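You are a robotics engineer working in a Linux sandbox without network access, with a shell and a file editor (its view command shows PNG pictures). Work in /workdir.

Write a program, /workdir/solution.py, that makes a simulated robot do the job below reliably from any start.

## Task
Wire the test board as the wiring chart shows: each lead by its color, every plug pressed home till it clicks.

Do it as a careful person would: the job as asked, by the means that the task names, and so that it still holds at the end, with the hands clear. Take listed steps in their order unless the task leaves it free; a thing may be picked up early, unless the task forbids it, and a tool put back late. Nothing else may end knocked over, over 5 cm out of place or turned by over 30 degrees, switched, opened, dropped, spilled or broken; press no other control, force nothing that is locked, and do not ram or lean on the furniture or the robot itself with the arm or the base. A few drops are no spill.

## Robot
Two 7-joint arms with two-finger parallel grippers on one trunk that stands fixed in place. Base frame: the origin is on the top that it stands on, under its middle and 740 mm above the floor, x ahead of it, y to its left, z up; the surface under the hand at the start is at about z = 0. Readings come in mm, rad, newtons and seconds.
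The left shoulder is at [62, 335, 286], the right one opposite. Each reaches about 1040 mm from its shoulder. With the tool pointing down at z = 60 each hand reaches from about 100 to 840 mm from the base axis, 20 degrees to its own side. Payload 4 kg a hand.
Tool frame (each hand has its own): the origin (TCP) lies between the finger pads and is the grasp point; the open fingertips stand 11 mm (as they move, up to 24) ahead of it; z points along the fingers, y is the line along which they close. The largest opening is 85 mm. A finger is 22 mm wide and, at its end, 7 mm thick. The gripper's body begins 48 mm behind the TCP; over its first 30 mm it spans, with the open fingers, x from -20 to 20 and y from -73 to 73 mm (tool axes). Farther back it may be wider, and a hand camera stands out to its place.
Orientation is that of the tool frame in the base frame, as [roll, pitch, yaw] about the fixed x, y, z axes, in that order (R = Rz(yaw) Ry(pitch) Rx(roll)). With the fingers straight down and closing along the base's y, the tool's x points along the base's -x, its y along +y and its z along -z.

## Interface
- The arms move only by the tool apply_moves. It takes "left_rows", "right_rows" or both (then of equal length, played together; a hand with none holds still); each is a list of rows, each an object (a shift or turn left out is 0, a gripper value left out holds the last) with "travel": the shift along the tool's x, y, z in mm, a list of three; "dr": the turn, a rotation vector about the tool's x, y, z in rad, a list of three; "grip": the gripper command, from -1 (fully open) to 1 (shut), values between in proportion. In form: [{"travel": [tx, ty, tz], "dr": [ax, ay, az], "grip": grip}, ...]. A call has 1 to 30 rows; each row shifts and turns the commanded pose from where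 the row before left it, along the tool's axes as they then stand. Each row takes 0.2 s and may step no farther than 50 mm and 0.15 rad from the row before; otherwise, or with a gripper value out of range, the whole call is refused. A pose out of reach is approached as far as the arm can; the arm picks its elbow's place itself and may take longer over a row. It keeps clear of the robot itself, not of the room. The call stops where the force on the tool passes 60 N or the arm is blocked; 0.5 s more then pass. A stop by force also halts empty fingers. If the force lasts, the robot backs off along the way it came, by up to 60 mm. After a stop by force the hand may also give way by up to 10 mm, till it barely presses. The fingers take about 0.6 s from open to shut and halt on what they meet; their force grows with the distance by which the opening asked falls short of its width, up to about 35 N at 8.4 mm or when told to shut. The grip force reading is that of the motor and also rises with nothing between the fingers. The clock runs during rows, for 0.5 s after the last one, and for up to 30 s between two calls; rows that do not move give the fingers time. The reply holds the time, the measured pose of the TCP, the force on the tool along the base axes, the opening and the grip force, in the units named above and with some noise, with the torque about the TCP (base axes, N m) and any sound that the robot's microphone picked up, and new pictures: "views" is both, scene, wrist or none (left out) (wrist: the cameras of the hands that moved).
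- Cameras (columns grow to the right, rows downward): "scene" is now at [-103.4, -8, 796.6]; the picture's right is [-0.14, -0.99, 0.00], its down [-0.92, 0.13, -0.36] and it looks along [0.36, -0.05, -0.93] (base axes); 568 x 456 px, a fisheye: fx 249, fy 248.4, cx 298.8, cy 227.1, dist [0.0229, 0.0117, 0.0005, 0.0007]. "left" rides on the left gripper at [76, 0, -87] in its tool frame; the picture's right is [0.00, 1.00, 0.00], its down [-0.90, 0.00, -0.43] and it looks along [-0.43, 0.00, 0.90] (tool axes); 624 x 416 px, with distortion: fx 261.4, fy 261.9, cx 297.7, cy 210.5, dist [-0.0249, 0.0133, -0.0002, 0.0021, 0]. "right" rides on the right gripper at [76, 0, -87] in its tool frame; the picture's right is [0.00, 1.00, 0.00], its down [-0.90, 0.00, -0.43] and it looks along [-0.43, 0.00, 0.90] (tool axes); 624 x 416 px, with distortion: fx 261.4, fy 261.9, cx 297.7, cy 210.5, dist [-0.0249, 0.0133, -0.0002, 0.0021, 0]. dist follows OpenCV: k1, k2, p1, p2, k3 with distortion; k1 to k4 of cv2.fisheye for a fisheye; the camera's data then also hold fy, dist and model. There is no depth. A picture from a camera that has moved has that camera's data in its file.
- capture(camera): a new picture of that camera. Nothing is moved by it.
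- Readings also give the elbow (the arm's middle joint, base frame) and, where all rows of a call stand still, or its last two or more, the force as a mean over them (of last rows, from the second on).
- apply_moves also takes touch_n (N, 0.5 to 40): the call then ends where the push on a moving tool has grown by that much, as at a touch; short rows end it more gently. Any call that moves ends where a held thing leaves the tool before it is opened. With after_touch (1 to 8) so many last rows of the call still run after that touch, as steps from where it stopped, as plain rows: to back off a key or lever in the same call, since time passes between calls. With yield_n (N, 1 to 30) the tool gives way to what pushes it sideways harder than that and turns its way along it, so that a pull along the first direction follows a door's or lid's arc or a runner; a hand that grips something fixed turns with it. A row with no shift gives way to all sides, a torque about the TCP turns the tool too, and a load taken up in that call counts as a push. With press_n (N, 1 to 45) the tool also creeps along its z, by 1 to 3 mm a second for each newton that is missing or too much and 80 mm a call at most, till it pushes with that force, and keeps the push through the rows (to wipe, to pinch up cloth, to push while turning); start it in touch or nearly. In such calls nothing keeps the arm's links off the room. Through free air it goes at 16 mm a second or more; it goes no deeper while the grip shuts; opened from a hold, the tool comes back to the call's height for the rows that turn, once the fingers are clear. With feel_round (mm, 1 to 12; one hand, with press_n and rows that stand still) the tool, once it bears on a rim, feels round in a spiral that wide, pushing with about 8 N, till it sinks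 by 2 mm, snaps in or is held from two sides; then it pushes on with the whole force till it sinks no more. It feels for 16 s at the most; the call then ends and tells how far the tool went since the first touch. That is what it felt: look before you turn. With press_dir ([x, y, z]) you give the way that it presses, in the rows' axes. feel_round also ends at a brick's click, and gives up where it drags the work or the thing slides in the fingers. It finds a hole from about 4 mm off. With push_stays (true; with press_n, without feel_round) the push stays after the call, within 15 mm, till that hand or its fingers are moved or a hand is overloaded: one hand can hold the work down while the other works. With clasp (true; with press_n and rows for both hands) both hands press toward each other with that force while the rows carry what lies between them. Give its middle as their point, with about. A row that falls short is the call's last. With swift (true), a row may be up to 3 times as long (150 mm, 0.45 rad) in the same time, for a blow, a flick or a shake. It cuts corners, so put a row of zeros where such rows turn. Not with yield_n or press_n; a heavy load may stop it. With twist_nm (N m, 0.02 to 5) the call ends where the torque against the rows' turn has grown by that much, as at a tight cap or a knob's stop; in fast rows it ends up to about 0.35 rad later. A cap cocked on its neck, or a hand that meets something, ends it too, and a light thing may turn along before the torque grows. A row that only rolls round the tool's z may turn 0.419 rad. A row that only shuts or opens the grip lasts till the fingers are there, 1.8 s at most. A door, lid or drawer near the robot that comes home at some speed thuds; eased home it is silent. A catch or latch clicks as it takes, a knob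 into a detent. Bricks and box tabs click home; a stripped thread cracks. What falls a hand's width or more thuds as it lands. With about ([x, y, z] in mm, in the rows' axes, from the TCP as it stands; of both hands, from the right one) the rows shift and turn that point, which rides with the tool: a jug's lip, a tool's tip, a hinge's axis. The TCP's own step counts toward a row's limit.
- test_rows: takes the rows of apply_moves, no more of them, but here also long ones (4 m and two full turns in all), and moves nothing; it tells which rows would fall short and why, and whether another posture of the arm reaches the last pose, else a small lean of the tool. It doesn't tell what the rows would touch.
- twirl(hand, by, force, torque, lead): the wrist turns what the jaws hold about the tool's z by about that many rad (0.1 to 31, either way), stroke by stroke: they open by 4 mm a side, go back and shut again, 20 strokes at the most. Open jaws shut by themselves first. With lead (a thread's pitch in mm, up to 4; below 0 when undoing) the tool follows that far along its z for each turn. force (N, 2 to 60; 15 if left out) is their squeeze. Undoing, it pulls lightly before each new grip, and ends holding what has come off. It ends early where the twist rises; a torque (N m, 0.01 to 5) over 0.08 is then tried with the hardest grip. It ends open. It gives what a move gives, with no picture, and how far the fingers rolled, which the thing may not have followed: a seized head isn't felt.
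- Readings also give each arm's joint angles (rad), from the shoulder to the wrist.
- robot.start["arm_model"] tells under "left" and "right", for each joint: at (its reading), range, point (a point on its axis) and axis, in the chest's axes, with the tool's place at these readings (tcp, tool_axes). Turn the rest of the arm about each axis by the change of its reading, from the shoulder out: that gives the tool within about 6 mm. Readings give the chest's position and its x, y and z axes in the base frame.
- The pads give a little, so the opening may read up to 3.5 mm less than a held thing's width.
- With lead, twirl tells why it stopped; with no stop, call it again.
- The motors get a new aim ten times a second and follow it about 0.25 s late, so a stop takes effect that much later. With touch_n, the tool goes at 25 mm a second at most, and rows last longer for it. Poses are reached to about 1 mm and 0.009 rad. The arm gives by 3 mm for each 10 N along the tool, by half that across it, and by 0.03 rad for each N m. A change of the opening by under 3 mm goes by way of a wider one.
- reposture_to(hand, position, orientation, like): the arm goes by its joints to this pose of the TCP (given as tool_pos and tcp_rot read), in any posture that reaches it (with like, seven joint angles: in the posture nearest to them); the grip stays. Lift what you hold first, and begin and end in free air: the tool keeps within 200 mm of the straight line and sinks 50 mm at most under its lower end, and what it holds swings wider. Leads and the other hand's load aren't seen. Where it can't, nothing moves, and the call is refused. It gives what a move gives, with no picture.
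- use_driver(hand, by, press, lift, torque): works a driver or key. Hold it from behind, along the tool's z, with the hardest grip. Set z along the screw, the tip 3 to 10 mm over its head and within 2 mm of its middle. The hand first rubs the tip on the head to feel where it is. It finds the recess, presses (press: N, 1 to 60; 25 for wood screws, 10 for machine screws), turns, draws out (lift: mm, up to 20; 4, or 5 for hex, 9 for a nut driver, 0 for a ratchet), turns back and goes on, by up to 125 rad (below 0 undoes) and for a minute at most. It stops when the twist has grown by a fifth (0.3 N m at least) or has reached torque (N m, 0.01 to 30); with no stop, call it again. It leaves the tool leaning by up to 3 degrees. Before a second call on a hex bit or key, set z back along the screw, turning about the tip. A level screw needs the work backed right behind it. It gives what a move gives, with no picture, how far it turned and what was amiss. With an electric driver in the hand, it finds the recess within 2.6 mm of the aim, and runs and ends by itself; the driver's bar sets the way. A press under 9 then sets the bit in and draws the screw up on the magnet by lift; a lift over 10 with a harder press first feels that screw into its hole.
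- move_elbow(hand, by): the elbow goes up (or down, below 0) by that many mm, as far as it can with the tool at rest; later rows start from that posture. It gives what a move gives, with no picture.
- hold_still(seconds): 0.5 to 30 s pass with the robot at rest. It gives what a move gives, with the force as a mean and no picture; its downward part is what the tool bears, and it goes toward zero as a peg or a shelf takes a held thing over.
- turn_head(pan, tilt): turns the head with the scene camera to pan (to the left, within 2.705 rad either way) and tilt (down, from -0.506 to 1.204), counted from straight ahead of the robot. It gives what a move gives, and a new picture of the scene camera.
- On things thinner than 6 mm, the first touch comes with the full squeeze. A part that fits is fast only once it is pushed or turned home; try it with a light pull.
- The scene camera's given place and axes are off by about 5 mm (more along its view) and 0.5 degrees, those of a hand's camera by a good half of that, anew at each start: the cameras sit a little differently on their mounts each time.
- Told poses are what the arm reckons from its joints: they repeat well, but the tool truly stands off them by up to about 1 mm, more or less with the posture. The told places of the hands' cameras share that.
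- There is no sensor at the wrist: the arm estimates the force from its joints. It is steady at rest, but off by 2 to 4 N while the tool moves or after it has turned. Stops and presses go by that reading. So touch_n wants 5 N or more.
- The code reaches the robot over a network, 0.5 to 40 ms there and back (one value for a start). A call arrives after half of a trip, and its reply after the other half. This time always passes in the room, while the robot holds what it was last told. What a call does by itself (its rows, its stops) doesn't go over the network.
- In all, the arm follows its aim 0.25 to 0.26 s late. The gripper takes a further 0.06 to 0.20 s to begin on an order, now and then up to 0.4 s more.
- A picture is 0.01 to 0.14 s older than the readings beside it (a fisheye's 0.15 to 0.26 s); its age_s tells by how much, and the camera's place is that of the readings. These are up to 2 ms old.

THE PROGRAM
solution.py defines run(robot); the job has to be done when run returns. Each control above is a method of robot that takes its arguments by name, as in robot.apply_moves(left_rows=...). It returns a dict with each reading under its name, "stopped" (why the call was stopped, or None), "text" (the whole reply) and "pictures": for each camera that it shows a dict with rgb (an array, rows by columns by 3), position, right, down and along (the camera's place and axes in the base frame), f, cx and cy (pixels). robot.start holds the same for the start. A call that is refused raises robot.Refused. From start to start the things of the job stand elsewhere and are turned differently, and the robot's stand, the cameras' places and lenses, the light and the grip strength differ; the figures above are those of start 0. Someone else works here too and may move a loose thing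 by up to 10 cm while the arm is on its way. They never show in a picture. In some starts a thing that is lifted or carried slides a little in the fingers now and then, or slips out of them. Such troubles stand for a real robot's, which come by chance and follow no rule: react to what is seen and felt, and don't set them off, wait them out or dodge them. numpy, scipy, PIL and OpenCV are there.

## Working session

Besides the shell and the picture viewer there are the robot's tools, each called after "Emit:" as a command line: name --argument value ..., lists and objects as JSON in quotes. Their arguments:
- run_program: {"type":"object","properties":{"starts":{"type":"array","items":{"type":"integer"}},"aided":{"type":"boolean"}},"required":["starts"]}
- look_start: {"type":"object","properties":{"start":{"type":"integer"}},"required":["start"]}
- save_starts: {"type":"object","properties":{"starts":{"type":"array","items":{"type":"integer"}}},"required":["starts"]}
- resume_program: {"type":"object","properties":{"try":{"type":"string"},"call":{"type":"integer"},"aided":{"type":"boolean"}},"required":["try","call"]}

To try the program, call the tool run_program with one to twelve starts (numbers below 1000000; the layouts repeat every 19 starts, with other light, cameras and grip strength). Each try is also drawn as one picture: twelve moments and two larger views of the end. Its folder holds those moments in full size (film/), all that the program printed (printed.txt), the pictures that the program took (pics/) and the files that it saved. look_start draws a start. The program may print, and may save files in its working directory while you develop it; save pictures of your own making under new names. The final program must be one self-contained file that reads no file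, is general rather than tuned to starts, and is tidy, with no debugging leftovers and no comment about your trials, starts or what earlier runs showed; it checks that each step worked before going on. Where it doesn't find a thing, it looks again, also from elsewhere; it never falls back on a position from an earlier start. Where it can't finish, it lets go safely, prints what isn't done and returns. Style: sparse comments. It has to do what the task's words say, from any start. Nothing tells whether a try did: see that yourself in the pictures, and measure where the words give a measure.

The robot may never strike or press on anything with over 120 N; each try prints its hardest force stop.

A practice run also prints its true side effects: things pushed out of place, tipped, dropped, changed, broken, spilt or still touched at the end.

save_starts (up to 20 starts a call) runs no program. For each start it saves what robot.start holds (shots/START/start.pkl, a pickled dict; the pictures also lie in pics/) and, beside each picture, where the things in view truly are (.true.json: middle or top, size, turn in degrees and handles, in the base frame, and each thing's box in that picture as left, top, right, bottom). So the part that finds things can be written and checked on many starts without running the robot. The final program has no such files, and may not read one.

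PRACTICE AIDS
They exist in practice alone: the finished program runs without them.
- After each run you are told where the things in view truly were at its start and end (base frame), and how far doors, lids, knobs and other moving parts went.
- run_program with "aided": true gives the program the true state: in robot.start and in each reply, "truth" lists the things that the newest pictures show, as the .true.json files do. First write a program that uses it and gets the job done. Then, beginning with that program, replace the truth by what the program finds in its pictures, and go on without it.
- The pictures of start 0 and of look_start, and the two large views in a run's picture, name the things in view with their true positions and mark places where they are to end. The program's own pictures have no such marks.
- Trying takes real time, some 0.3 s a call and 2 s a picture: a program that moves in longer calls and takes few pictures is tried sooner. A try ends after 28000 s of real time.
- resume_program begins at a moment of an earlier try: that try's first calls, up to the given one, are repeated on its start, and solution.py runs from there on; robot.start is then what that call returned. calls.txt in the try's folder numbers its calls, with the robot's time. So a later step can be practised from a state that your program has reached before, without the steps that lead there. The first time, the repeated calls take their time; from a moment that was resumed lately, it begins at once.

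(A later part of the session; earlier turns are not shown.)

```bash
cd /workdir && wc -l src/*.py && cat src/a_head.py src/d_plug.py
```

```text
  116 src/a_head.py
  192 src/b_kin.py
  104 src/c_cam.py
  121 src/d_board.py
  103 src/d_chart.py
  245 src/d_plug.py
  280 src/e_arm.py
  186 src/f_plan.py
  528 src/g_job.py
 1875 total
"""Wires the test board as its chart shows. Lengths are in mm, angles in degrees unless said otherwise."""
from contextlib import suppress
from itertools import product

import cv2
import numpy as np
from PIL import Image, ImageDraw, ImageFont
from scipy import ndimage
from scipy.optimize import least_squares, linear_sum_assignment
from scipy.sparse.csgraph import dijkstra
from scipy.spatial import cKDTree
from scipy.spatial.transform import Rotation

X, Y, Z = np.eye(3)
DOWN = np.diag([-1.0, 1.0, -1.0])
SIDE = {"left": 1, "right": -1}

# The board's parts, from its middle: x away from the robot, y to the left, z above the table.
BOARD_SIZE = np.array([220.0, 410.0, 12.0])
SOCKETS = {
    "PORT 1": (-58, 60, 42), "PORT 2": (-58, 29, 42), "PORT 3": (-58, -2, 42), "PORT 4": (-58, -33, 42),
    "PORT 5": (-5, 60, 42), "PORT 6": (-5, 29, 42), "PORT 7": (-5, -2, 42), "PORT 8": (-5, -33, 42),
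    "POWER": (-36, -64, 42), "BATTERY": (72, -38, 44), "BUMP SWITCH": (60, -150, 38),
    "LEFT MOTOR": (-45, 137, 45), "RIGHT MOTOR": (-45, -163, 45), "INTAKE MOTOR": (60, 137, 45),
}
PORTS, DEVICES = list(SOCKETS)[:9], list(SOCKETS)[9:]
ROUND_SOCKETS = ("POWER", "BATTERY")
SOCKET_MOUTH = np.array([9.2, 13.2])
LABELS, LABEL_SIZE = [(x, y) for x in (-81, 24) for y in (-150, 150)], np.array([15.0, 78.0])
HOUSINGS = [  # middle, size, height of the top; the last one is the bump switch with its button
    ((-36, 0), (94, 158), 42), ((72, 0), (44, 110), 44), ((-45, 149), (36, 60), 45),
    ((-45, -151), (36, 60), 45), ((60, 149), (36, 60), 45), ((66, -150), (48, 50), 38),
]

# The chart, from the middle of its lower edge: y to the left, z up its face.
CHART_SIZE, CHART_LEAN, CHART_FOOT = np.array([420.0, 300.0]), 30, 195
CHART_ROWS = 226.0 - 49 * np.arange(5)
CHART_ICON = (38, -80)
COLOURS = ("red", "yellow", "green", "blue", "white")

# A plug's frame: the origin in the middle of its body, x toward its tip, y across its width.
BODY = np.array([12.0, 8.0, 7.0])
BLADE = np.array([6.0, 6.0, 4.0])
PIN = np.array([4.5, 2.5, 2.5])
ROUND_LEAD = "red"

ALONG_TOOL = np.array([[0, 0, 1.0], [0, -1, 0], [1, 0, 0]])
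LEAD_LENGTH = 420.0

GRASP_HOVER, SOCKET_HOVER, LOOP_HEIGHT = 55.0, 80.0, 285.0


def turn(axis, degrees):
    return Rotation.from_rotvec(np.multiply.outer(np.radians(degrees), axis)).as_matrix()


def rotvec(matrix):
    return Rotation.from_matrix(matrix).as_rotvec()


def spin(vector):
    return Rotation.from_rotvec(vector).as_matrix()


def norm(v):
    return np.linalg.norm(v, axis=-1)


def unit(v):
    return v / np.maximum(norm(v), 1e-9)[..., None]


def heading(v):
    return np.degrees(np.arctan2(v[1], v[0]))


def leaning(yaw, lean):
    """Tool axes with the wrist leaning toward the given heading and the camera on the other side."""
    return turn(Z, yaw) @ turn(Y, lean) @ DOWN


class Pose:
    def __init__(self, p, R=np.eye(3)):
        self.p, self.R = np.array(p, float), np.array(R, float)

    def __call__(self, points):
        return np.asarray(points, float) @ self.R.T + self.p

    def __matmul__(self, other):
        return Pose(self(other.p), self.R @ other.R)

    def local(self, points):
        return (np.asarray(points, float) - self.p) @ self.R

    def inverse(self):
        return Pose(-self.p @ self.R, self.R.T)

    def shifted(self, by):
        return Pose(self.p + by, self.R)

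    def nudged(self, step):
        return self @ Pose(step[:3], spin(step[3:6]))

    def toward(self, other, share):
        return Pose(self.p + share * (other.p - self.p), self.R @ spin(share * rotvec(self.R.T @ other.R)))

    def gap(self, other):
        return norm(other.p - self.p), np.degrees(norm(rotvec(self.R.T @ other.R)))


class Trouble(Exception):
    """A step that didn't work."""


class Slip(Exception):
    """The lead has left the fingers."""


# ---------------------------------------------------------------- plugs

def hue_match(rgb, colour):
    r, g, b = np.moveaxis(np.log(rgb + 20), -1, 0)
    if colour == "red":
        return (r - g - abs(g - b)) / 0.55
    if colour == "yellow":
        return (g - b - 1.5 * abs(r - g)) / 0.5
    if colour == "green":
        return np.minimum(0.7 * (g - r), g - b) / 0.28
    return (b - g - 0.6 * abs(g - r)) / 0.27


def matte(view, colour, scale):
    """About 1 where a lead of that colour shows and 0 elsewhere; scale is in pixels for each mm."""
    if colour != "white":
        return np.float32(np.clip(hue_match(view.rgb, colour) - 0.15, 0, 1.1) / 0.85)
    blue = view.rgb[..., 2]
    usual = np.median(blue[view.open > 0])
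    speckle = 255 * (np.indices(blue.shape).sum(0) % 2)
    ground = cv2.medianBlur(np.uint8(np.where((view.open > 0) & (blue > 0.55 * usual), blue, speckle)), 2 * int(45 * min(scale, 2)) + 1)
    ground = np.clip(ground, 0.7 * usual, 1.6 * usual) + 20
    light = (np.log((blue + 20) / ground) - 0.04) / np.clip(np.log(260 / ground), 0.15, 0.38)
    vivid = np.ptp(view.rgb, axis=2) / (view.rgb.max(2) + 20)
    return np.float32(np.clip(light, 0, 1.3)) * ramp(vivid, 0.33, 0.22)


def plug_edges():
    """Points on the body's edges with each edge's direction and the normals of its two faces."""
    rows = []
    for along, one, two in ((X, Y, Z), (Y, X, Z), (Z, X, Y)):
        for a in (one, -one):
            for b in (two, -two):
                shares = (-0.75, -0.25, 0.25, 0.75) if along[0] else (-0.65, 0.65)
                rows += [((a + b + share * along) * BODY, along, a, b) for share in shares]
    return np.moveaxis(np.array(rows), 1, 0)


def plug_contour(eye, places, turns, colour, edges=plug_edges()):
    """The outline of plugs in their own frame: points, tangents, outward directions and weights.
    Of a white plug only the upper face stands out from the table."""
    points, tangents, a, b = edges
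    eyes = np.einsum("ni,nij->nj", eye - places, turns)
    sight = unit(eyes[:, None] - points)
    across = np.cross(tangents, sight)
    if colour == "white":
        top = np.eye(3)[abs(turns[:, 2]).argmax(1)] * turns[:, 2]
        shows_a, shows_b, weights = top @ a.T > 0, top @ b.T > 0, 1 - a[:, 0]
    else:
        shows_a, shows_b, weights = (sight * a).sum(-1) > 0, (sight * b).sum(-1) > 0, 1
    weights = weights * norm(across) * (shows_a != shows_b)
    outward = unit(across) * np.sign((across * np.where(shows_a[..., None], b, a)).sum(-1))[..., None]
    rounding = 1.3 * (abs(outward).sum(-1, keepdims=True) - 1)
    depth, radius = np.repeat([[-17.0, -19.5, -22.0, -27.0], [3.4, 3.0, 2.6, 2.0]], 2, 1)
    side = np.cross(X, unit(eyes))[:, None] * np.tile([1, -1], 4)[:, None]
    sleeve = depth[:, None] * X + radius[:, None] * unit(side)
    return (np.concatenate([points - rounding * outward, sleeve], 1), np.r_[tangents, [X] * 8],
            np.concatenate([outward, unit(side)], 1), np.concatenate([weights, 0.8 * norm(side) ** 2], 1))


def plug_scores(view, image, colour, places, turns, margin):
    """How well plugs at these poses match a matte, and how much of each is in view."""
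    points, _, outward, weights = plug_contour(view.pose.p, places, turns, colour)
    inner, outer = (view.project(places[:, None] + (points + d * outward) @ turns.transpose(0, 2, 1)) for d in (-margin, margin))
    seen = weights * (np.minimum(sample(view.open, inner), sample(view.open, outer)) > 0.99)
    contrast = np.minimum(sample(image, inner) - sample(image, outer), 0.8) / 0.8
    solid = np.minimum(sample(image, view.project(places)) / 0.5, 1)
    return solid * (seen * contrast).sum(1) / weights.sum(1), seen.sum(1) / weights.sum(1)


def fit_plug(views, mattes, colour, pose, prior, spans=(4, 3, 2, 1.5)):
    def misses(step):
        moved = pose.nudged(step)
        return np.concatenate([((view.project(moved(points)) - pixels) * normals).sum(1) * weights
                               for view, (points, pixels, normals, weights) in zip(views, steps)] + [prior(moved)])

    for span in spans:
        steps = []
        for view, image in zip(views, mattes):
            (points,), tangents, (outward,), (weights,) = plug_contour(view.pose.p, pose.p[None], pose.R[None], colour)
            pixels, normals, clear = find_steps(view, image, pose(points), tangents @ pose.R.T, outward @ pose.R.T,
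                                                np.clip(span * view.scale(pose.p), 1, 12))
            steps.append((points, pixels, normals, np.sqrt(weights) * ramp(clear, 0.06, 0.3)))
        pose = pose.nudged(least_squares(misses, np.zeros(6), loss="soft_l1", f_scale=0.7,
                                         x_scale=(1, 1, 1, 0.1, 0.1, 0.1), max_nfev=12).x)
    return pose


def rest_height(pose):
    up = abs(pose.R[2])
    return max(up @ BODY, up @ (23, 2.5, 3))


def lying(pose):
    """How unlike a plug that lies on one of its faces a pose is."""
    up, lowest = pose.R[2], pose.p[2] - rest_height(pose)
    return np.array([2 * min(lowest, 0), lowest / 12 + 2 * np.tanh(lowest / 3), 5 * up[0], 5 * up[1] * up[2]])


def trace_lead(views, mattes, plug, steps):
    """Follows the cable from a plug in steps of 6 mm: its points, and how clearly each shows."""
    ring = np.radians(np.arange(0, 360, 45))
    bends = np.r_[[[0, 0]], 0.13 * np.c_[np.cos(ring), np.sin(ring)], 0.3 * np.c_[np.cos(ring), np.sin(ring)]]
    paths, shows, totals = plug([[(-17, 0, 0), (-23, 0, 0)]]), np.zeros((1, 0)), np.zeros(1)
    for _ in range(steps):
        along = unit(paths[:, -1] - paths[:, -2])
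        across = unit(np.cross(along, (0.01, 0.02, 1)))
        ways = unit(along[:, None] + bends @ np.stack([across, np.cross(along, across)], 1))
        points = paths[:, -1:] + 6 * ways
        ridges = []
        for view, image in zip(views, mattes):
            aside = 5 * unit(np.cross(ways, points - view.pose.p))
            middle, one, other = (sample(image, view.project(points + d)) for d in (0, aside, -aside))
            ridges.append(np.where(view.sees(points), ramp(middle - (one + other) / 2, 0, 0.6), 0.3))
        show = (np.min(ridges, 0) + np.mean(ridges, 0)) / 2
        total = (totals[:, None] + show - 2.5 * norm(bends) ** 2 + np.minimum(points[..., 2], 0)).ravel()
        order = np.argsort(-total)
        distinct = np.unique(np.round(points.reshape(-1, 3)[order] / 1.5), axis=0, return_index=True)[1]
        parent, bend = np.divmod(order[np.sort(distinct)[:40]], len(bends))
        paths = np.concatenate([paths[parent], points[parent, bend][:, None]], 1)
        shows, totals = np.c_[shows[parent], show[parent, bend]], total[parent * len(bends) + bend]
    return paths[0, 2:], shows[0]


def find_plugs(views, colour, allowed):
    """Poses of the plugs of one colour that the last view shows where allowed(points) holds, the clearest first."""
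    def scores(places, turns, margin):
        score, seen = np.array([plug_scores(v, m, colour, places, turns, margin) for v, m in zip(views, mattes)]).sum(0)
        return score / np.maximum(seen, 0.6 + 0.2 * len(views))

    mattes = [matte(view, colour, view.focal[0] / view.pose.p[2]) for view in views]
    view, heights = views[-1], (7, 12, 19, 27, 35, 43, 51, 60)
    pixels = np.moveaxis(np.indices(view.open.shape)[::-1], 0, -1)
    thick = ndimage.distance_transform_edt(mattes[-1] * view.open > 0.35)
    pixels, thick = pixels[thick > 2], thick[thick > 2]
    if not len(pixels):
        return []
    ground = view.at_height(pixels, BODY[2])
    thick = thick * view.pose.local(ground)[:, 2] / view.focal[0]
    order = [k for k in np.argsort(-thick) if 4.5 < thick[k] < 18]
    seeds = pixels[order][np.unique(np.round(ground[order, :2] / 4), axis=0, return_index=True)[1]]
    places = np.concatenate([view.at_height(seeds, z) for z in heights]) if len(seeds) else np.zeros((0, 3))
    places = places[allowed(places)]
    for other, image in zip(views, mattes):
        places = places[~other.sees(places) | (sample(cv2.blur(image, (3, 3)), other.project(places)) > 0.35)]
    if not len(places):
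        return []
    turns = turn(Z, np.arange(0, 360, 15.0))
    table = np.array([scores(places, np.broadcast_to(R, (len(places), 3, 3)), 3.0) for R in turns]) - places[:, 2] / 600
    found, left = [], table.max(0)
    for _ in range(8):
        k = left.argmax()
        if left[k] < 0.25:
            break
        for R in turn(Z, [0, 180]) @ turns[table[:, k].argmax()]:
            pose = fit_plug(views, mattes, colour, Pose(places[k], R), lying)
            cable = trace_lead(views, mattes, pose, 6)[1].mean()
            found.append((scores(pose.p[None], pose.R[None], 1.8)[0] * (0.5 + 0.5 * ramp(cable, 0.1, 0.6)), pose))
        left[norm(np.cross(places - places[k], unit(places[k] - view.pose.p))) < 9] = 0
    plugs = []
    for score, pose in sorted(found, key=lambda f: -f[0]):
        sight = unit(pose.p - view.pose.p)
        if score > 0.25 and allowed(pose.p[None])[0] and all(norm(np.cross(pose.p - other.p, sight)) > 13 for _, other in plugs):
            plugs.append((score, pose))
    return plugs


def standing_plug(views, mattes, colour, board, name):
    """How clearly a plug of this colour stands in a socket, and how far it stands above its home."""
    yaws = (0, 30, 60, 90, 120, 150) if name in ROUND_SOCKETS else (0,)
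    x, y, proud, yaw = np.array(list(product((-1.5, 0, 1.5), (-1.5, 0, 1.5), range(-2, 11), yaws))).T
    places, turns = board(SOCKETS[name] + np.c_[x, y, BODY[0] + proud]), board.R @ turn(Z, yaw) @ turn(Y, 90)
    score, seen = np.sum([plug_scores(v, m, colour, places, turns, 1.8) for v, m in zip(views, mattes)], 0)
    score = score / np.maximum(seen, 1)
    return score.max(), proud[score > score.max() - 0.03].mean()


class End:
    """A lead's loose end as some views show it: the plug, its cable and the other leads round it."""
    OWN = 16

    def __init__(self, views, colour, plug):
        self.views, self.colour, self.plug = views, colour, plug
        self.mattes = {c: [matte(view, c, view.scale(plug.p)) for view in views] for c in COLOURS}
        cable, shows = trace_lead(views, self.mattes[colour], plug, 30)
        self.cable = cable[np.cumsum(shows < 0.4) < 6]
        self.own = [np.zeros_like(view.open) for view in views]
        for view, own in zip(views, self.own):
            for low, high in (((-13.5, -9.3, -8.3), (13.5, 9.3, 8.3)), ((-30, -4, -4), (0, 4, 4)), ((0, -8, -6), (26, 8, 6))):
                cv2.fillConvexPoly(own, cv2.convexHull(np.int32(view.project(plug(box_skin(low, high, 99))).round())), 1)
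            line = np.int32(view.project(np.r_[plug([(-23, 0, 0)]), self.cable[:self.OWN]]).round())
            cv2.polylines(own, [line], False, 1, int(min(8 * view.scale(plug.p), 30)) + 1)
            own[:] = cv2.dilate(own, disc(1))

    def cover(self, points):
        """How surely points lie in a lead, other than in this end."""
        votes, seen = [], []
        for k, (view, own) in enumerate(zip(self.views, self.own)):
            pixels, sees = view.project(points), view.sees(points)
            behind = sample(own, pixels) > 0.5
            shows = np.array([sample(self.mattes[c][k], pixels) > 0.5 for c in COLOURS])
            votes.append(np.where(sees, np.where(behind, 0.4, shows), 1))
            seen.append(sees & ~behind)
        return np.min(votes, 0).max(0) * np.any(seen, 0)

    def crowding(self, tool, gaps):
        """A cost for leads that lie where the fingers are at these openings."""
        fingers = tool(np.concatenate([finger_points(gap) for gap in gaps]))
        return min(self.cover(np.r_[fingers, fingers + 6 * Z]).sum() / 4, 7)

    def overlying(self):
        """The colours of the leads that lie across this one."""
        path = np.r_[self.plug([(-12, 0, 0), (-18, 0, 0), (-23, 0, 0)]), self.cable]
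        points, counts = np.linspace(path[:-1], path[1:], 4, endpoint=False), dict.fromkeys(COLOURS, 0)
        for k, view in enumerate(self.views):
            aside = unit(np.cross(np.diff(path, axis=0), path[1:] - view.pose.p))
            own = np.max([sample(self.mattes[self.colour][k], view.project(points + d * aside)) for d in range(-2, 3)], 0)
            gaps = points[(own < 0.4) & view.sees(points)]
            for colour in COLOURS if len(gaps) else ():
                counts[colour] += min((sample(self.mattes[colour][k], view.project(gaps)) > 0.6).sum(), 2)
        return {colour for colour, count in counts.items() if count > 2}

    def follow(self, view):
        """Finds the plug again in a closer view; True if it shows there."""
        def score(pose):
            (match,), (seen,) = plug_scores(view, image, self.colour, pose.p[None], pose.R[None], 1.8)
            return match / max(seen, 0.7)

        def level(pose):
            return np.r_[lying(pose), pose.p[2] - old.p[2]]

        old, image = self.plug, matte(view, self.colour, view.scale(self.plug.p))
        best = fit_plug(self.views + [view], self.mattes[self.colour] + [image], self.colour, old, lying)
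        if score(best) < 0.9:
            x, y, yaw = np.mgrid[-21:22:3, -21:22:3, -40:41:10].reshape(3, -1)
            places, turns = old.p + np.outer(x, X) + np.outer(y, Y), turn(Z, yaw) @ old.R
            k = (plug_scores(view, image, self.colour, places, turns, 3.0)[0] - np.hypot(x, y) / 150).argmax()
            moved = fit_plug([view], [image], self.colour, Pose(places[k], turns[k]), level)
            best = moved if score(moved) > score(best) + 0.08 else best
        debug("follow", None, best.p - old.p, score(best))
        if score(best) > 0.45:
            self.plug = best
        return self.plug is best
```

```bash
cd /workdir && cat src/e_arm.py src/f_plan.py
```

```text
# ---------------------------------------------------------------- moving

class Link:
    """Passes calls to the robot and keeps its latest readings and all that it has heard."""

    def __init__(self, robot):
        self.robot, self.readings, self.sounds = robot, dict(robot.start), ""

    def call(self, control, **arguments):
        try:
            reply = getattr(self.robot, control)(**arguments)
        except self.robot.Refused as refusal:
            raise Trouble(f"{control} was refused: {refusal}") from None
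        self.readings.update(reply)
        self.sounds += f" {reply.get('heard', '')}"
        return reply

    def heard(self, sound):
        return self.sounds.count(sound)


class Arm:
    SWIVELS = np.arange(-60, 76, 7.5)
    WEIGHTS = np.array([1.0, 1.0, 0.6, 0.8, 0.5, 0.6, 0.8])
    SIGHT = unit(np.array([-0.22, 0.0, 1.0]))

    def __init__(self, link, room, hand):
        self.link, self.room, self.hand, self.side = link, room, hand, SIDE[hand]
        self.linkage = Linkage(link.robot.start, hand)
        self.aim = self.pose
        self.eye = self.pose.local(link.robot.start["pictures"][hand]["position"])
        self.mount = np.zeros(6)
        self.rest = self.rods()  # where this arm waits while the other one moves
        self.board = self.other = None
        self.hold = self.tether = None  # the plug in the fingers, and where the other end of its lead is

    def reading(self, name):
        return np.array(self.link.readings[f"{self.hand}_{name}"], float)

    @property
    def pose(self):
        return Pose(self.reading("tool_pos"), Rotation.from_euler("xyz", self.reading("tcp_rot")).as_matrix())

    @property
    def q(self):
        return self.reading("joint angles")

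    @property
    def gap(self):
        return float(np.clip(self.reading("finger_gap"), 0, 85))

    def rods(self):
        points = self.linkage.forward(self.q[None])[0][0]
        return [(points[1], points[3], 58), (points[3], points[5], 58), (points[5], points[7], 80)]

    def command(self, control, **arguments):
        reply = self.link.call(control, **arguments)
        if self.hold and self.gap < 8:
            self.aim, self.hold = self.pose, None
            raise Slip("the plug slipped out of the fingers")
        return reply

    def slide(self, *goals, gap=None, step=30.0, wait=0, **options):
        """Moves in straight lines."""
        stops = [self.aim]
        for goal in goals or [self.aim]:
            start = stops[-1]
            far, angle = start.gap(goal)
            count = int(np.clip(np.ceil(max(far / step, angle / 6)), 1, (30 - wait) // max(len(goals), 1)))
            stops += [start.toward(goal, (k + 1) / count) for k in range(count)]
        stops += stops[-1:] * wait
        rows = [{"travel": a.local(b.p).round(5).tolist(), "dr": rotvec(a.R.T @ b.R).round(7).tolist()}
                for a, b in zip(stops, stops[1:])]
        if gap is not None:
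            rows[0]["grip"] = float(1 - gap / 42.5)
        reply = self.command("apply_moves", **{f"{self.hand}_rows": rows}, **options)
        cut_short = reply["stopped"] or "out of reach" in reply["text"] or "press_n" in options
        self.aim = self.pose if cut_short else stops[-1]
        return reply

    def reach(self, *goals, **options):
        reply = self.slide(*goals, **options)
        far, angle = self.pose.gap(goals[-1])
        if far > 6 or angle > 3:
            raise Trouble(f"the {self.hand} hand fell {far:.0f} mm short ({reply['stopped'] or 'out of reach'})")
        return reply

    def lower(self, goal, tolerance):
        """Goes down gently, and eases off anything that it touches."""
        touched = self.slide(goal, step=5, touch_n=10)["stopped"]
        if self.pose.gap(goal)[0] > tolerance:
            raise Trouble("the fingers met something above the plug")
        if touched:
            self.slide(self.aim.shifted(0.7 * Z))

    def look(self, reply=None):
        reply = reply or self.slide(views="wrist")
        view = View(reply["pictures"][self.hand], self.mount)
        for low, high in hand_boxes(self.gap):
            view.hide(self.pose(box_skin(low, high, 200)))
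        for rod in self.other.rods() + [((60, y, 0), (60, y, 286), 54) for y in (-330, 330)]:
            view.hide_rod(*rod)
        return view

    def clearances(self, q):
        """For each posture: how far the hand is from things, the arm from things and the robot, the hand above leads."""
        points, _, R = self.linkage.forward(q)
        centres, radii = hand_spheres(self.gap)
        keep = (radii > 0) | (np.arange(len(radii)) % 5 == 0)
        tips = np.concatenate([box_skin(*box, 200) for box in hand_boxes(self.gap)] + [[(8, 0, 42)]])
        centres, radii = np.r_[centres[keep], tips], np.r_[radii[keep], np.zeros(len(tips))]
        hand = points[:, 7:] + centres @ R.transpose(0, 2, 1)
        return np.stack([(self.room.distance(hand) - radii).min(1),
                         np.minimum(self.limb_clearance(q), (self.robot_distance(hand) - radii).min(1)),
                         (self.room.headroom(hand) - radii).min(1)], 1)

    def robot_distance(self, points):
        return np.min([trunk_distance(points)] + [rod_distance(points, a, b) - r for a, b, r in self.other.rest], 0)

    def limb_clearance(self, q):
        limbs = self.linkage.spheres(q)[:, 2:]
        return np.minimum(self.room.distance(limbs), self.robot_distance(limbs)).min(1) - 52

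    def postures(self, *poses):
        """Postures for the first pose from which the others are reached in straight lines, and how awkward each is."""
        first, good, slack = None, True, np.inf
        for pose in poses:
            q, exists = self.linkage.postures(pose, self.SWIVELS)
            first = q if first is None else first
            slack = np.minimum(slack, self.linkage.slack(q))
            good = good & exists & (slack > 0.05) & (abs(q - first).max(1) < 1.2) & (q[:, 5] > 0.2) & (q[:, 1] > 0.08)
            if good.any():
                good[good] = self.limb_clearance(q[good]) > 22
            if not good.any():
                break
        strain = ((self.SWIVELS - 12) / 70) ** 2 + 3 * np.maximum(0.25 - slack, 0)
        return first[good], strain[good]

    def hand_clearance(self, pose, gap):
        centres, radii = hand_spheres(gap)
        centres = pose(centres)
        near = np.min([self.room.distance(centres), centres[:, 2], self.robot_distance(centres) - 12], 0)
        return (near - radii).min()

    def leeway(self, pose, gap):
        return min(self.hand_clearance(pose, gap), self.room.distance(pose(finger_points(gap))).min())

    def winding(self, pose):
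        """A cost for having the cable, which leaves the fingers on the side away from the camera, run round the hand."""
        facing = unit(-pose.R[:2, 0]) @ unit((self.tether - pose.p)[:2])
        return max(0, np.degrees(np.arccos(np.clip(facing, -1, 1))) - 80) ** 2 / 1400

    def effort(self, a, b):
        return norm((np.asarray(a)[..., None, :] - b) * self.WEIGHTS)

    def detours(self, ends):
        """Postures by way of which the arm might get from one posture to another."""
        a, b, middle = (self.linkage.pose(q) for q in (*ends, ends.mean(0)))
        stops = [self.postures(Pose((*p[:2], max(a.p[2], b.p[2]) + rise), R))[0][::3]
                 for rise in (40, 100, 200) for p, R in ((a.p, a.R), (b.p, b.R), ((a.p + b.p) / 2, middle.R))]
        scatter = np.random.default_rng(0).normal(size=(300, 7)) * np.tile((0.15, 0.3, 0.6), 100)[:, None]
        return np.concatenate(stops + [np.linspace(*ends, 300) + scatter])

    def route(self, goal, tethered):
        """Postures to pass through, or None."""
        ends = np.array([self.q, goal])
        needed = np.minimum(self.clearances(ends).min(0) - 3, (25, 20, 0))

        def allowed(q):
            good = (self.linkage.slack(q) > 0.02) & (self.clearances(q) >= needed).all(1)
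            if tethered:
                stretch = norm(self.linkage.forward(np.r_[ends, q])[0][:, 7] - self.tether)
                good &= stretch[2:] < max(stretch[:2].max() + 15, 250)
            return good

        def free(a, b):
            path = np.linspace(a, b, int(self.effort(a, b)[0] / 0.07) + 7)[1:-1]
            return allowed(path[4::5]).all() and allowed(path).all()

        if free(*ends):
            return [goal]
        stops = self.detours(ends)
        stops = np.r_[ends, stops[allowed(stops)]]
        costs = 0.4 + self.effort(stops, stops) ** 1.3
        for _ in range(300):
            onward, way = dijkstra(costs, indices=1, return_predecessors=True)[1], [0]
            if onward[0] < 0:
                break
            while way[-1] != 1:
                way.append(onward[way[-1]])
            blocked = [(a, b) for a, b in zip(way, way[1:]) if not free(stops[a], stops[b])]
            if not blocked:
                return list(stops[way[1:]])
            for a, b in blocked:
                alike = np.outer(*np.exp(-self.effort(stops[[a, b]], stops) ** 2 / 0.3))
                costs += 0.3 * (alike + alike.T)
                costs[a, b] = costs[b, a] = np.inf
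        return None

    def travel(self, goal, postures=None, tethered=False):
        """Moves through free air, by the joints, to the cheapest of the postures that has a route."""
        options, costs = postures or self.postures(goal)
        problem = "no way is free"
        for k in np.argsort(self.effort(self.q, options) + costs)[:4]:
            try:
                stops = self.route(options[k], tethered)
                for stop in stops or []:
                    count = int(self.effort(self.q[:6].tolist() + [stop[6]], stop)[0] / 0.9) + 1
                    for q in np.linspace(self.q, stop, count + 1)[1:]:
                        self.swing(q, goal if np.allclose(q, options[k]) else self.linkage.pose(q))
                if stops:
                    return
            except Trouble as trouble:
                problem = trouble
        raise Trouble(f"the {self.hand} hand can't get to {goal.p.round()}: {problem}")

    def swing(self, q, pose):
        reply = self.command("reposture_to", hand=self.hand, position=pose.p.tolist(), like=q.tolist(),
                             orientation=Rotation.from_matrix(pose.R).as_euler("xyz").tolist())
        arrived = not reply["stopped"] and self.pose.gap(pose)[0] < 8
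        self.aim = pose if arrived else self.pose
        if not arrived:
            raise Trouble(reply["stopped"] or "it fell short")

    def viewpoint(self, target, distance, yaw, lean):
        R = leaning(yaw, lean)
        return Pose(target - R @ (distance * self.SIGHT + self.eye), R)

    def look_from(self, wishes):
        """Takes a picture from the best of these poses, each with a cost, that is easy to get to."""
        options = []
        for cost, goal in sorted(wishes, key=lambda wish: wish[0]):
            if len(options) > 2 and cost > min(option[0] for option in options):
                break
            ahead = goal([(0, 0, 0), (0, 0, -300)])[:, 0].min() > 20
            if ahead and self.room.headroom(goal(finger_points(self.gap))).min() > 0 and self.hand_clearance(goal, self.gap) > 20:
                postures = self.postures(goal)
                if len(postures[0]):
                    options.append((cost + 0.6 * (self.effort(self.q, postures[0]) + postures[1]).min(), goal, postures))
        for _, goal, postures in sorted(options, key=lambda option: option[0])[:3]:
            with suppress(Trouble):
                self.travel(goal, postures)
                return self.look()
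        raise Trouble(f"the {self.hand} camera can't get a view")

    def look_along(self, target, distance, yaw, lean):
        return self.look_from([(farther / 40 + abs(swing) / 25 + abs(tip) / 12,
                                self.viewpoint(np.asarray(target, float), distance + farther, yaw + swing, lean + tip))
                               for farther in (0, 50, 120) for swing in range(-160, 181, 20) for tip in (0, 12, -12, 24)])

    def look_at(self, target, distance, earlier=()):
        """Looks down at a point, from another direction than the earlier views did."""
        wishes = []
        for farther, yaw, lean in product((0, 50, 120), range(0, 360, 20), (-12, 12, 36)):
            goal = self.viewpoint(target, distance + farther, yaw, lean)
            back = unit(goal(self.eye) - target)
            sameness = max([0] + [1 - norm(back - unit(view.pose.p - target)) / 0.7 for view in earlier]) ** 2
            sight = target + np.outer(np.arange(20, distance, 12), back)
            hidden = np.minimum(self.room.distance(sight), trunk_distance(sight)).min() < 12
            wishes.append((farther / 60 + 4 * sameness + 3 * hidden, goal))
        return self.look_from(wishes)

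    def rise(self, height):
        """Goes straight up, as far as there is room."""
        for z in np.arange(height, self.aim.p[2] + 5, -15):
            goal = Pose((*self.aim.p[:2], z), self.aim.R)
            if len(self.postures(goal)[0]) and self.hand_clearance(goal, self.gap) > 0:
                self.slide(goal, step=20)
                return

    def park(self):
        """Waits at its own side, with the elbow out of the other arm's way."""
        goal = Pose((200, 630 * self.side, 320), leaning(125 * self.side, 0))
        if self.pose.gap(goal)[0] > 10:
            options, costs = self.postures(goal)
            elbows = self.linkage.forward(options)[0][:, 3]
            self.travel(goal, (options, costs + abs(elbows[:, 0] - 20) / 25))
        self.rest = self.rods()


# ---------------------------------------------------------------- planning a plug's way

class Hold:
    """A plug between the fingers: its middle in the tool frame, its slant from the tool's z, and which way it is gripped."""
    STRAIGHT, ASKEW = 7.0, 21.0

    def __init__(self, colour, middle, slant, wide=True):
        self.colour, self.middle, self.slant, self.wide = colour, middle, slant, wide
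        self.pose = Pose(middle, turn(Y, slant) @ ALONG_TOOL)
        sides = [0, 1, 2] if wide else [0, 2, 1]
        self.body, self.prong = BODY[sides], PIN if colour == ROUND_LEAD else BLADE[sides]
        self.tip = self.pose((BODY[0] + 2 * self.prong[0]) * X)

    def swivelled(self, slant):
        side = self.pose(box_skin(-self.body * (1, 0, 1), self.body * (1, 0, 1), 1))
        pivot = np.average(side, 0, 1e-6 + ((abs(side[:, 0]) < 11) & (side[:, 2] < finger_reach(16))))
        return Hold(self.colour, pivot + turn(Y, slant - self.slant) @ (self.middle - pivot), slant, self.wide)

    def straightened(self):
        return self.swivelled(self.STRAIGHT)

    def upright_at(self, point, yaw):
        R = leaning(yaw, -self.slant)
        return Pose(point - R @ self.tip, R)

    def measured(self, view, tool, trust):
        """The hold that best fits the plug's edges in the hand's own picture; trust draws it toward this one."""
        down, across = (cv2.Sobel(np.log(view.rgb + 15), cv2.CV_32F, *way, ksize=1) for way in ((0, 1), (1, 0)))
        out = np.cross(Y, unit((self.middle - tool.local(view.pose.p)) * (1, 0, 1)))
        dx, dz, slants = np.mgrid[-12:12.1:0.4, -6:6.1:1.5, -30:86:2.5].reshape(3, -1)
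        middles, turns = self.middle + np.outer(dx, X) + np.outer(dz, Z), turn(Y, slants) @ ALONG_TOOL

        def shown(image, x, z, beyond, ys):
            return sample(image, view.project(tool((middles + turns @ (x, 0, z) + beyond * out)[:, None] + np.outer(ys, Y))))

        def edge(*where, slope=down):
            steep = norm(shown(slope, *where))
            return 0.1 + (steep / (steep + 0.25)).mean(1)

        length, half, thick = self.body - 1.3
        if self.colour == ROUND_LEAD:
            tip, stem = edge(18.5, 0, 1.9, (0,)), edge(17, 0, 0, (-2.5, 2.5), slope=across)
        else:
            _, y, z = self.prong - (0, 0.5, 1)
            tip, stem = edge(24, z, 0, (-1.5, 0, 1.5)), edge(21, z, -1, (-y, y), slope=across)
        front, ridge = edge(length, thick, 0.2, (-5, -2, 2, 5)), edge(-length, thick, -0.5, (-5, 5))
        sides, collar = (0.7 - half, half - 0.7), edge(-23, 2.3, -0.4, (0,))
        back = np.where(slants < 50, edge(-length, -thick, -1.8, sides), edge(-length, thick, -2, sides))
        sleeve = np.max([edge(x, 5.9 + 0.15 * x, -1.1, (0,)) for x in range(-20, -13, 2)], 0)
        face = np.max([edge(x, self.body[2], -1, (0,)) for x in range(-8, 5, 2)], 0)
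        beside_cable = shown(matte(view, self.colour, 2), -27, 0, -1, (-3.2, 3.2)).mean(1) * (self.colour != "white")
        fit = np.log(front * back * collar * (tip * stem * ridge) ** 0.4) - 0.8 * sleeve - face - 2 * beside_cable
        k = (fit - (dx / 8) ** 2 - (dz / 4) ** 2 - trust * np.hypot(1, (slants - self.slant) / 15)).argmax()
        return Hold(self.colour, middles[k], slants[k], self.wide)


def grasp(plug, colour, lean, height, roll=0):
    """The tool's pose on a plug, leaning over its cable with the fingertips that high above its underside, and the hold."""
    pitch = np.clip(np.degrees(np.arcsin(plug.R[2, 0])), -50, 0 if plug.p[2] < 13 else 30)
    frame = Pose(plug.p, turn(Z, heading(plug.R[:, 0])) @ turn(Y, -pitch) @ turn(X, roll))
    if frame.p[2] < rest_height(frame) + 5:
        frame.p[2] = rest_height(frame)
    R = leaning(180, lean)
    tool = Pose(np.array([-15 + 0.28 * lean, 0, height - BODY[2]]) - R @ (-11, 0, finger_reach(16)), R)
    return frame @ tool, Hold(colour, tool.inverse().p, 90 - lean)


def insertions(arm, name, hold, yaws=None):
    """Ways to stand a held plug in a socket: the yaw, and the postures above it with their costs."""
    turns = range(0, 360, 30) if name in ROUND_SOCKETS else (0, 180) if hold.wide else (90, 270)
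    ways = []
    for yaw in yaws or heading(arm.board.R[:, 0]) + np.array(turns):
        home = hold.upright_at(arm.board(SOCKETS[name]) - 2 * hold.prong[0] * Z, yaw)
        leeway = arm.leeway(home, 22)
        options, costs = arm.postures(arm.room.above(home, SOCKET_HOVER), home)
        if leeway > -0.5 and len(options):
            ways.append((yaw, options, costs + max(0, 6 - leeway) / 3 + arm.winding(home)))
    return ways


def usual_insertions(arm, name, colour):
    return insertions(arm, name, grasp(Pose((0, 0, 0)), colour, 46, 1)[1].straightened())


def stations(arm, hold):
    """Ways to straighten a plug: its prong rests against a housing while the hand turns round it.
    Gives the poses of that turn, the step back from the housing and a cost."""
    stages = [hold.swivelled(slant) for slant in np.linspace(hold.slant, Hold.STRAIGHT, 5)]
    for middle, size, top in HOUSINGS[:-1]:
        for point, outward in zip(*outline(middle, np.array(size, float), top, 25, 16)):
            point, back, arc = arm.board(point), 7 * arm.board.R @ outward, []
            for stage in stages:
                R = leaning(heading(back), max(32 - stage.slant, -24))
                arc.append(Pose(point - R @ (stage.tip + stage.prong[2] * stage.pose.R[:, 2]), R))
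            fingers = arc[0](finger_points(16)) - point
            depth = np.min(fingers[fingers @ unit(back) < 1, 2] - 3, initial=12)
            arc = [pose.shifted(-depth * Z) for pose in arc]
            body = np.r_[arc[0](hold.pose(box_skin(-BODY, BODY, 8))), arc[0](finger_points(16)), arc[-1](finger_points(16))]
            ends = [pose.shifted(by) for pose in (arc[0], arc[-1]) for by in (0, back)]
            if depth > 4 and arm.room.distance(body + back).min() > 2.5 and min(arm.hand_clearance(end, 16) for end in ends) > 8:
                crowding = sum(max(0, 1 - norm(arm.room.socket(name) - point) / 110) for name in arm.room.seated)
                yield arc, back, 2 * crowding + arm.winding(arc[0])


def chain(arm, postures, ways):
    """For each posture, the cost of going on to the cheapest of these insertions."""
    return np.min([(arm.effort(postures, options) + costs).min(-1) for _, options, costs in ways], 0)


def brushing(tool, cable):
    """How far the hand pushes a cable down on its way to this pose."""
    centres, radii = hand_spheres(32)
    apart = cable[:, None] - tool(centres)
    under = (radii + 7) ** 2 - norm(apart[..., :2]) ** 2
    return np.max((apart[..., 2] + np.sqrt(abs(under)))[under > 0], initial=0)


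def plan_grasp(arm, end, name, best_lean):
    """The cheapest way to take a plug for a socket: its cost, style, opening and postures."""
    onward, plans = usual_insertions(arm, name, end.colour), []
    for lean, height in product((54, 46, 38, 30, 22), (1.3, 5)) if onward else ():
        tool, _ = grasp(end.plug, end.colour, lean, height)
        hover = arm.room.above(tool, GRASP_HOVER)
        options, costs = arm.postures(hover, tool)
        for gap in (32, 26, 22) if len(options) else ():
            leeway = arm.leeway(tool, gap)
            if leeway < 0.5 or arm.hand_clearance(hover, gap) < 8:
                continue
            centres, radii = hand_spheres(gap)
            clutter = (arm.room.clutter_distance(tool(centres)) - radii).min()
            cost = (abs(lean - best_lean) / 16 + (height > 2) + (32 - gap) ** 2 / 60 + max(0, 5 - leeway) / 4
                    + np.clip(4 - clutter, 0, 8) / 6 + end.crowding(tool, (gap, 18)) + brushing(tool, end.cable) / 20)
            ahead = costs + chain(arm, options, onward)
            plans.append((cost + (0.2 * arm.effort(arm.q, options) + ahead).min(), (lean, height), gap, (options, 3 * ahead)))
    return min(plans, key=lambda plan: plan[0], default=None)


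def plan_tow(arm, end, tried):
    """The cheapest way to pinch a plug in a tight place, or its cable: the cost, pose, opening and postures."""
    cable, plans = np.r_[end.plug([(-23, 0, 0)]), end.cable[:End.OWN]], []
    spots = [(end.plug.p + 9 * Z, end.plug.R[:, 0], (30, 23), 0.5)]
    spots += [(cable[k], cable[k - 1] - cable[k + 1], (36, 24, 13), k / 6) for k in range(1, len(cable) - 2, 2)]
    for (spot, along, gaps, cost), flip, lean in product(spots, (0, 180), (0, 20, -20, 40)):
        R = leaning(heading(-along) + flip, lean)
        deepest = Pose(spot - R @ (-8 * np.sign(lean), 0, finger_reach(10)) - min(14, spot[2] - 1) * Z, R)
        options, costs = arm.postures(arm.room.above(deepest, GRASP_HOVER), deepest)
        for narrower, gap in enumerate(gaps) if len(options) else ():
            for raised in np.arange(0, min(14, spot[2] - 1) + 0.1, 2):
                tool = deepest.shifted(raised * Z)
                if arm.leeway(tool, gap) > 0 and (leeway := arm.leeway(tool.shifted(5 * Z), gap)) > 1.5:
                    doubt = narrower / 2 + abs(lean - 5) / 30 + max(0, 4 - leeway) / 3 + brushing(tool, end.cable) / 20
                    doubt += end.crowding(tool, range(gap, 0, -12)) + sum(3 * (norm(tool.p - place) < 10) for place in tried)
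                    plans.append((cost + doubt + (0.2 * arm.effort(arm.q, options) + costs).min(), tool, gap, (options, costs)))
                    break
    return min(plans, key=lambda plan: plan[0], default=None)


def open_spots(room):
    """Places on the table, and how much room each has."""
    spots = Room.grid(BODY[2])[::5, ::5].reshape(-1, 3)
    spots = spots[(spots[:, 0] > 120) & (norm(spots - room.board.p) < 440)]
    return spots, np.min([room.distance(spots), room.clutter_distance(spots) + 10, trunk_distance(spots) - 25], 0)


def resting_places(arm, carried, axes, cover, takers):
    """Poses, with their postures, that lay a plug where it is easy to take; carried is its pose in the tool frame."""
    room = arm.room
    spots, space = open_spots(room)
    spots = spots[(space > 45) & (norm(spots - arm.tether) < 250)]
    around = np.concatenate([radius * turn(Z, np.arange(0, 360, 8))[:, 0] for radius in (12, 22, 32)])
    effort = norm(spots - arm.pose(carried.p)) / 70 + np.minimum(cover(spots[:, None] * (1, 1, 0.4) + around).sum(1) / 2, 3)
    lowest = (np.r_[finger_points(16), carried(box_skin(-BODY, BODY + 10 * X, 99))] @ axes[2]).min()
    wishes = []
    for (spot, cost), yaw in product(zip(spots, effort), range(-150, 181, 30)):
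        R = turn(Z, yaw) @ axes
        back = unit(-(R @ carried.R)[:2, 0])
        cost += abs(yaw) / 70 + 1 - back @ unit((arm.tether - spot)[:2])
        wishes.append((cost, spot, heading(-back), Pose((*(spot - R @ carried.p)[:2], 2 - lowest), R)))
    for _, spot, ahead, tool in sorted(wishes, key=lambda wish: wish[0])[:2000]:
        grasps = [grasp(Pose(spot, turn(Z, ahead + off)), None, 42, 1.3)[0] for off in (0, -25, 25)]
        if all(arm.hand_clearance(pose, 32) > 6 for pose in grasps + [tool]):
            postures = arm.postures(room.above(tool, GRASP_HOVER), tool)
            if len(postures[0]) and any(all(len(hand.postures(pose)[0]) for pose in grasps) for hand in takers):
                yield tool, postures
```

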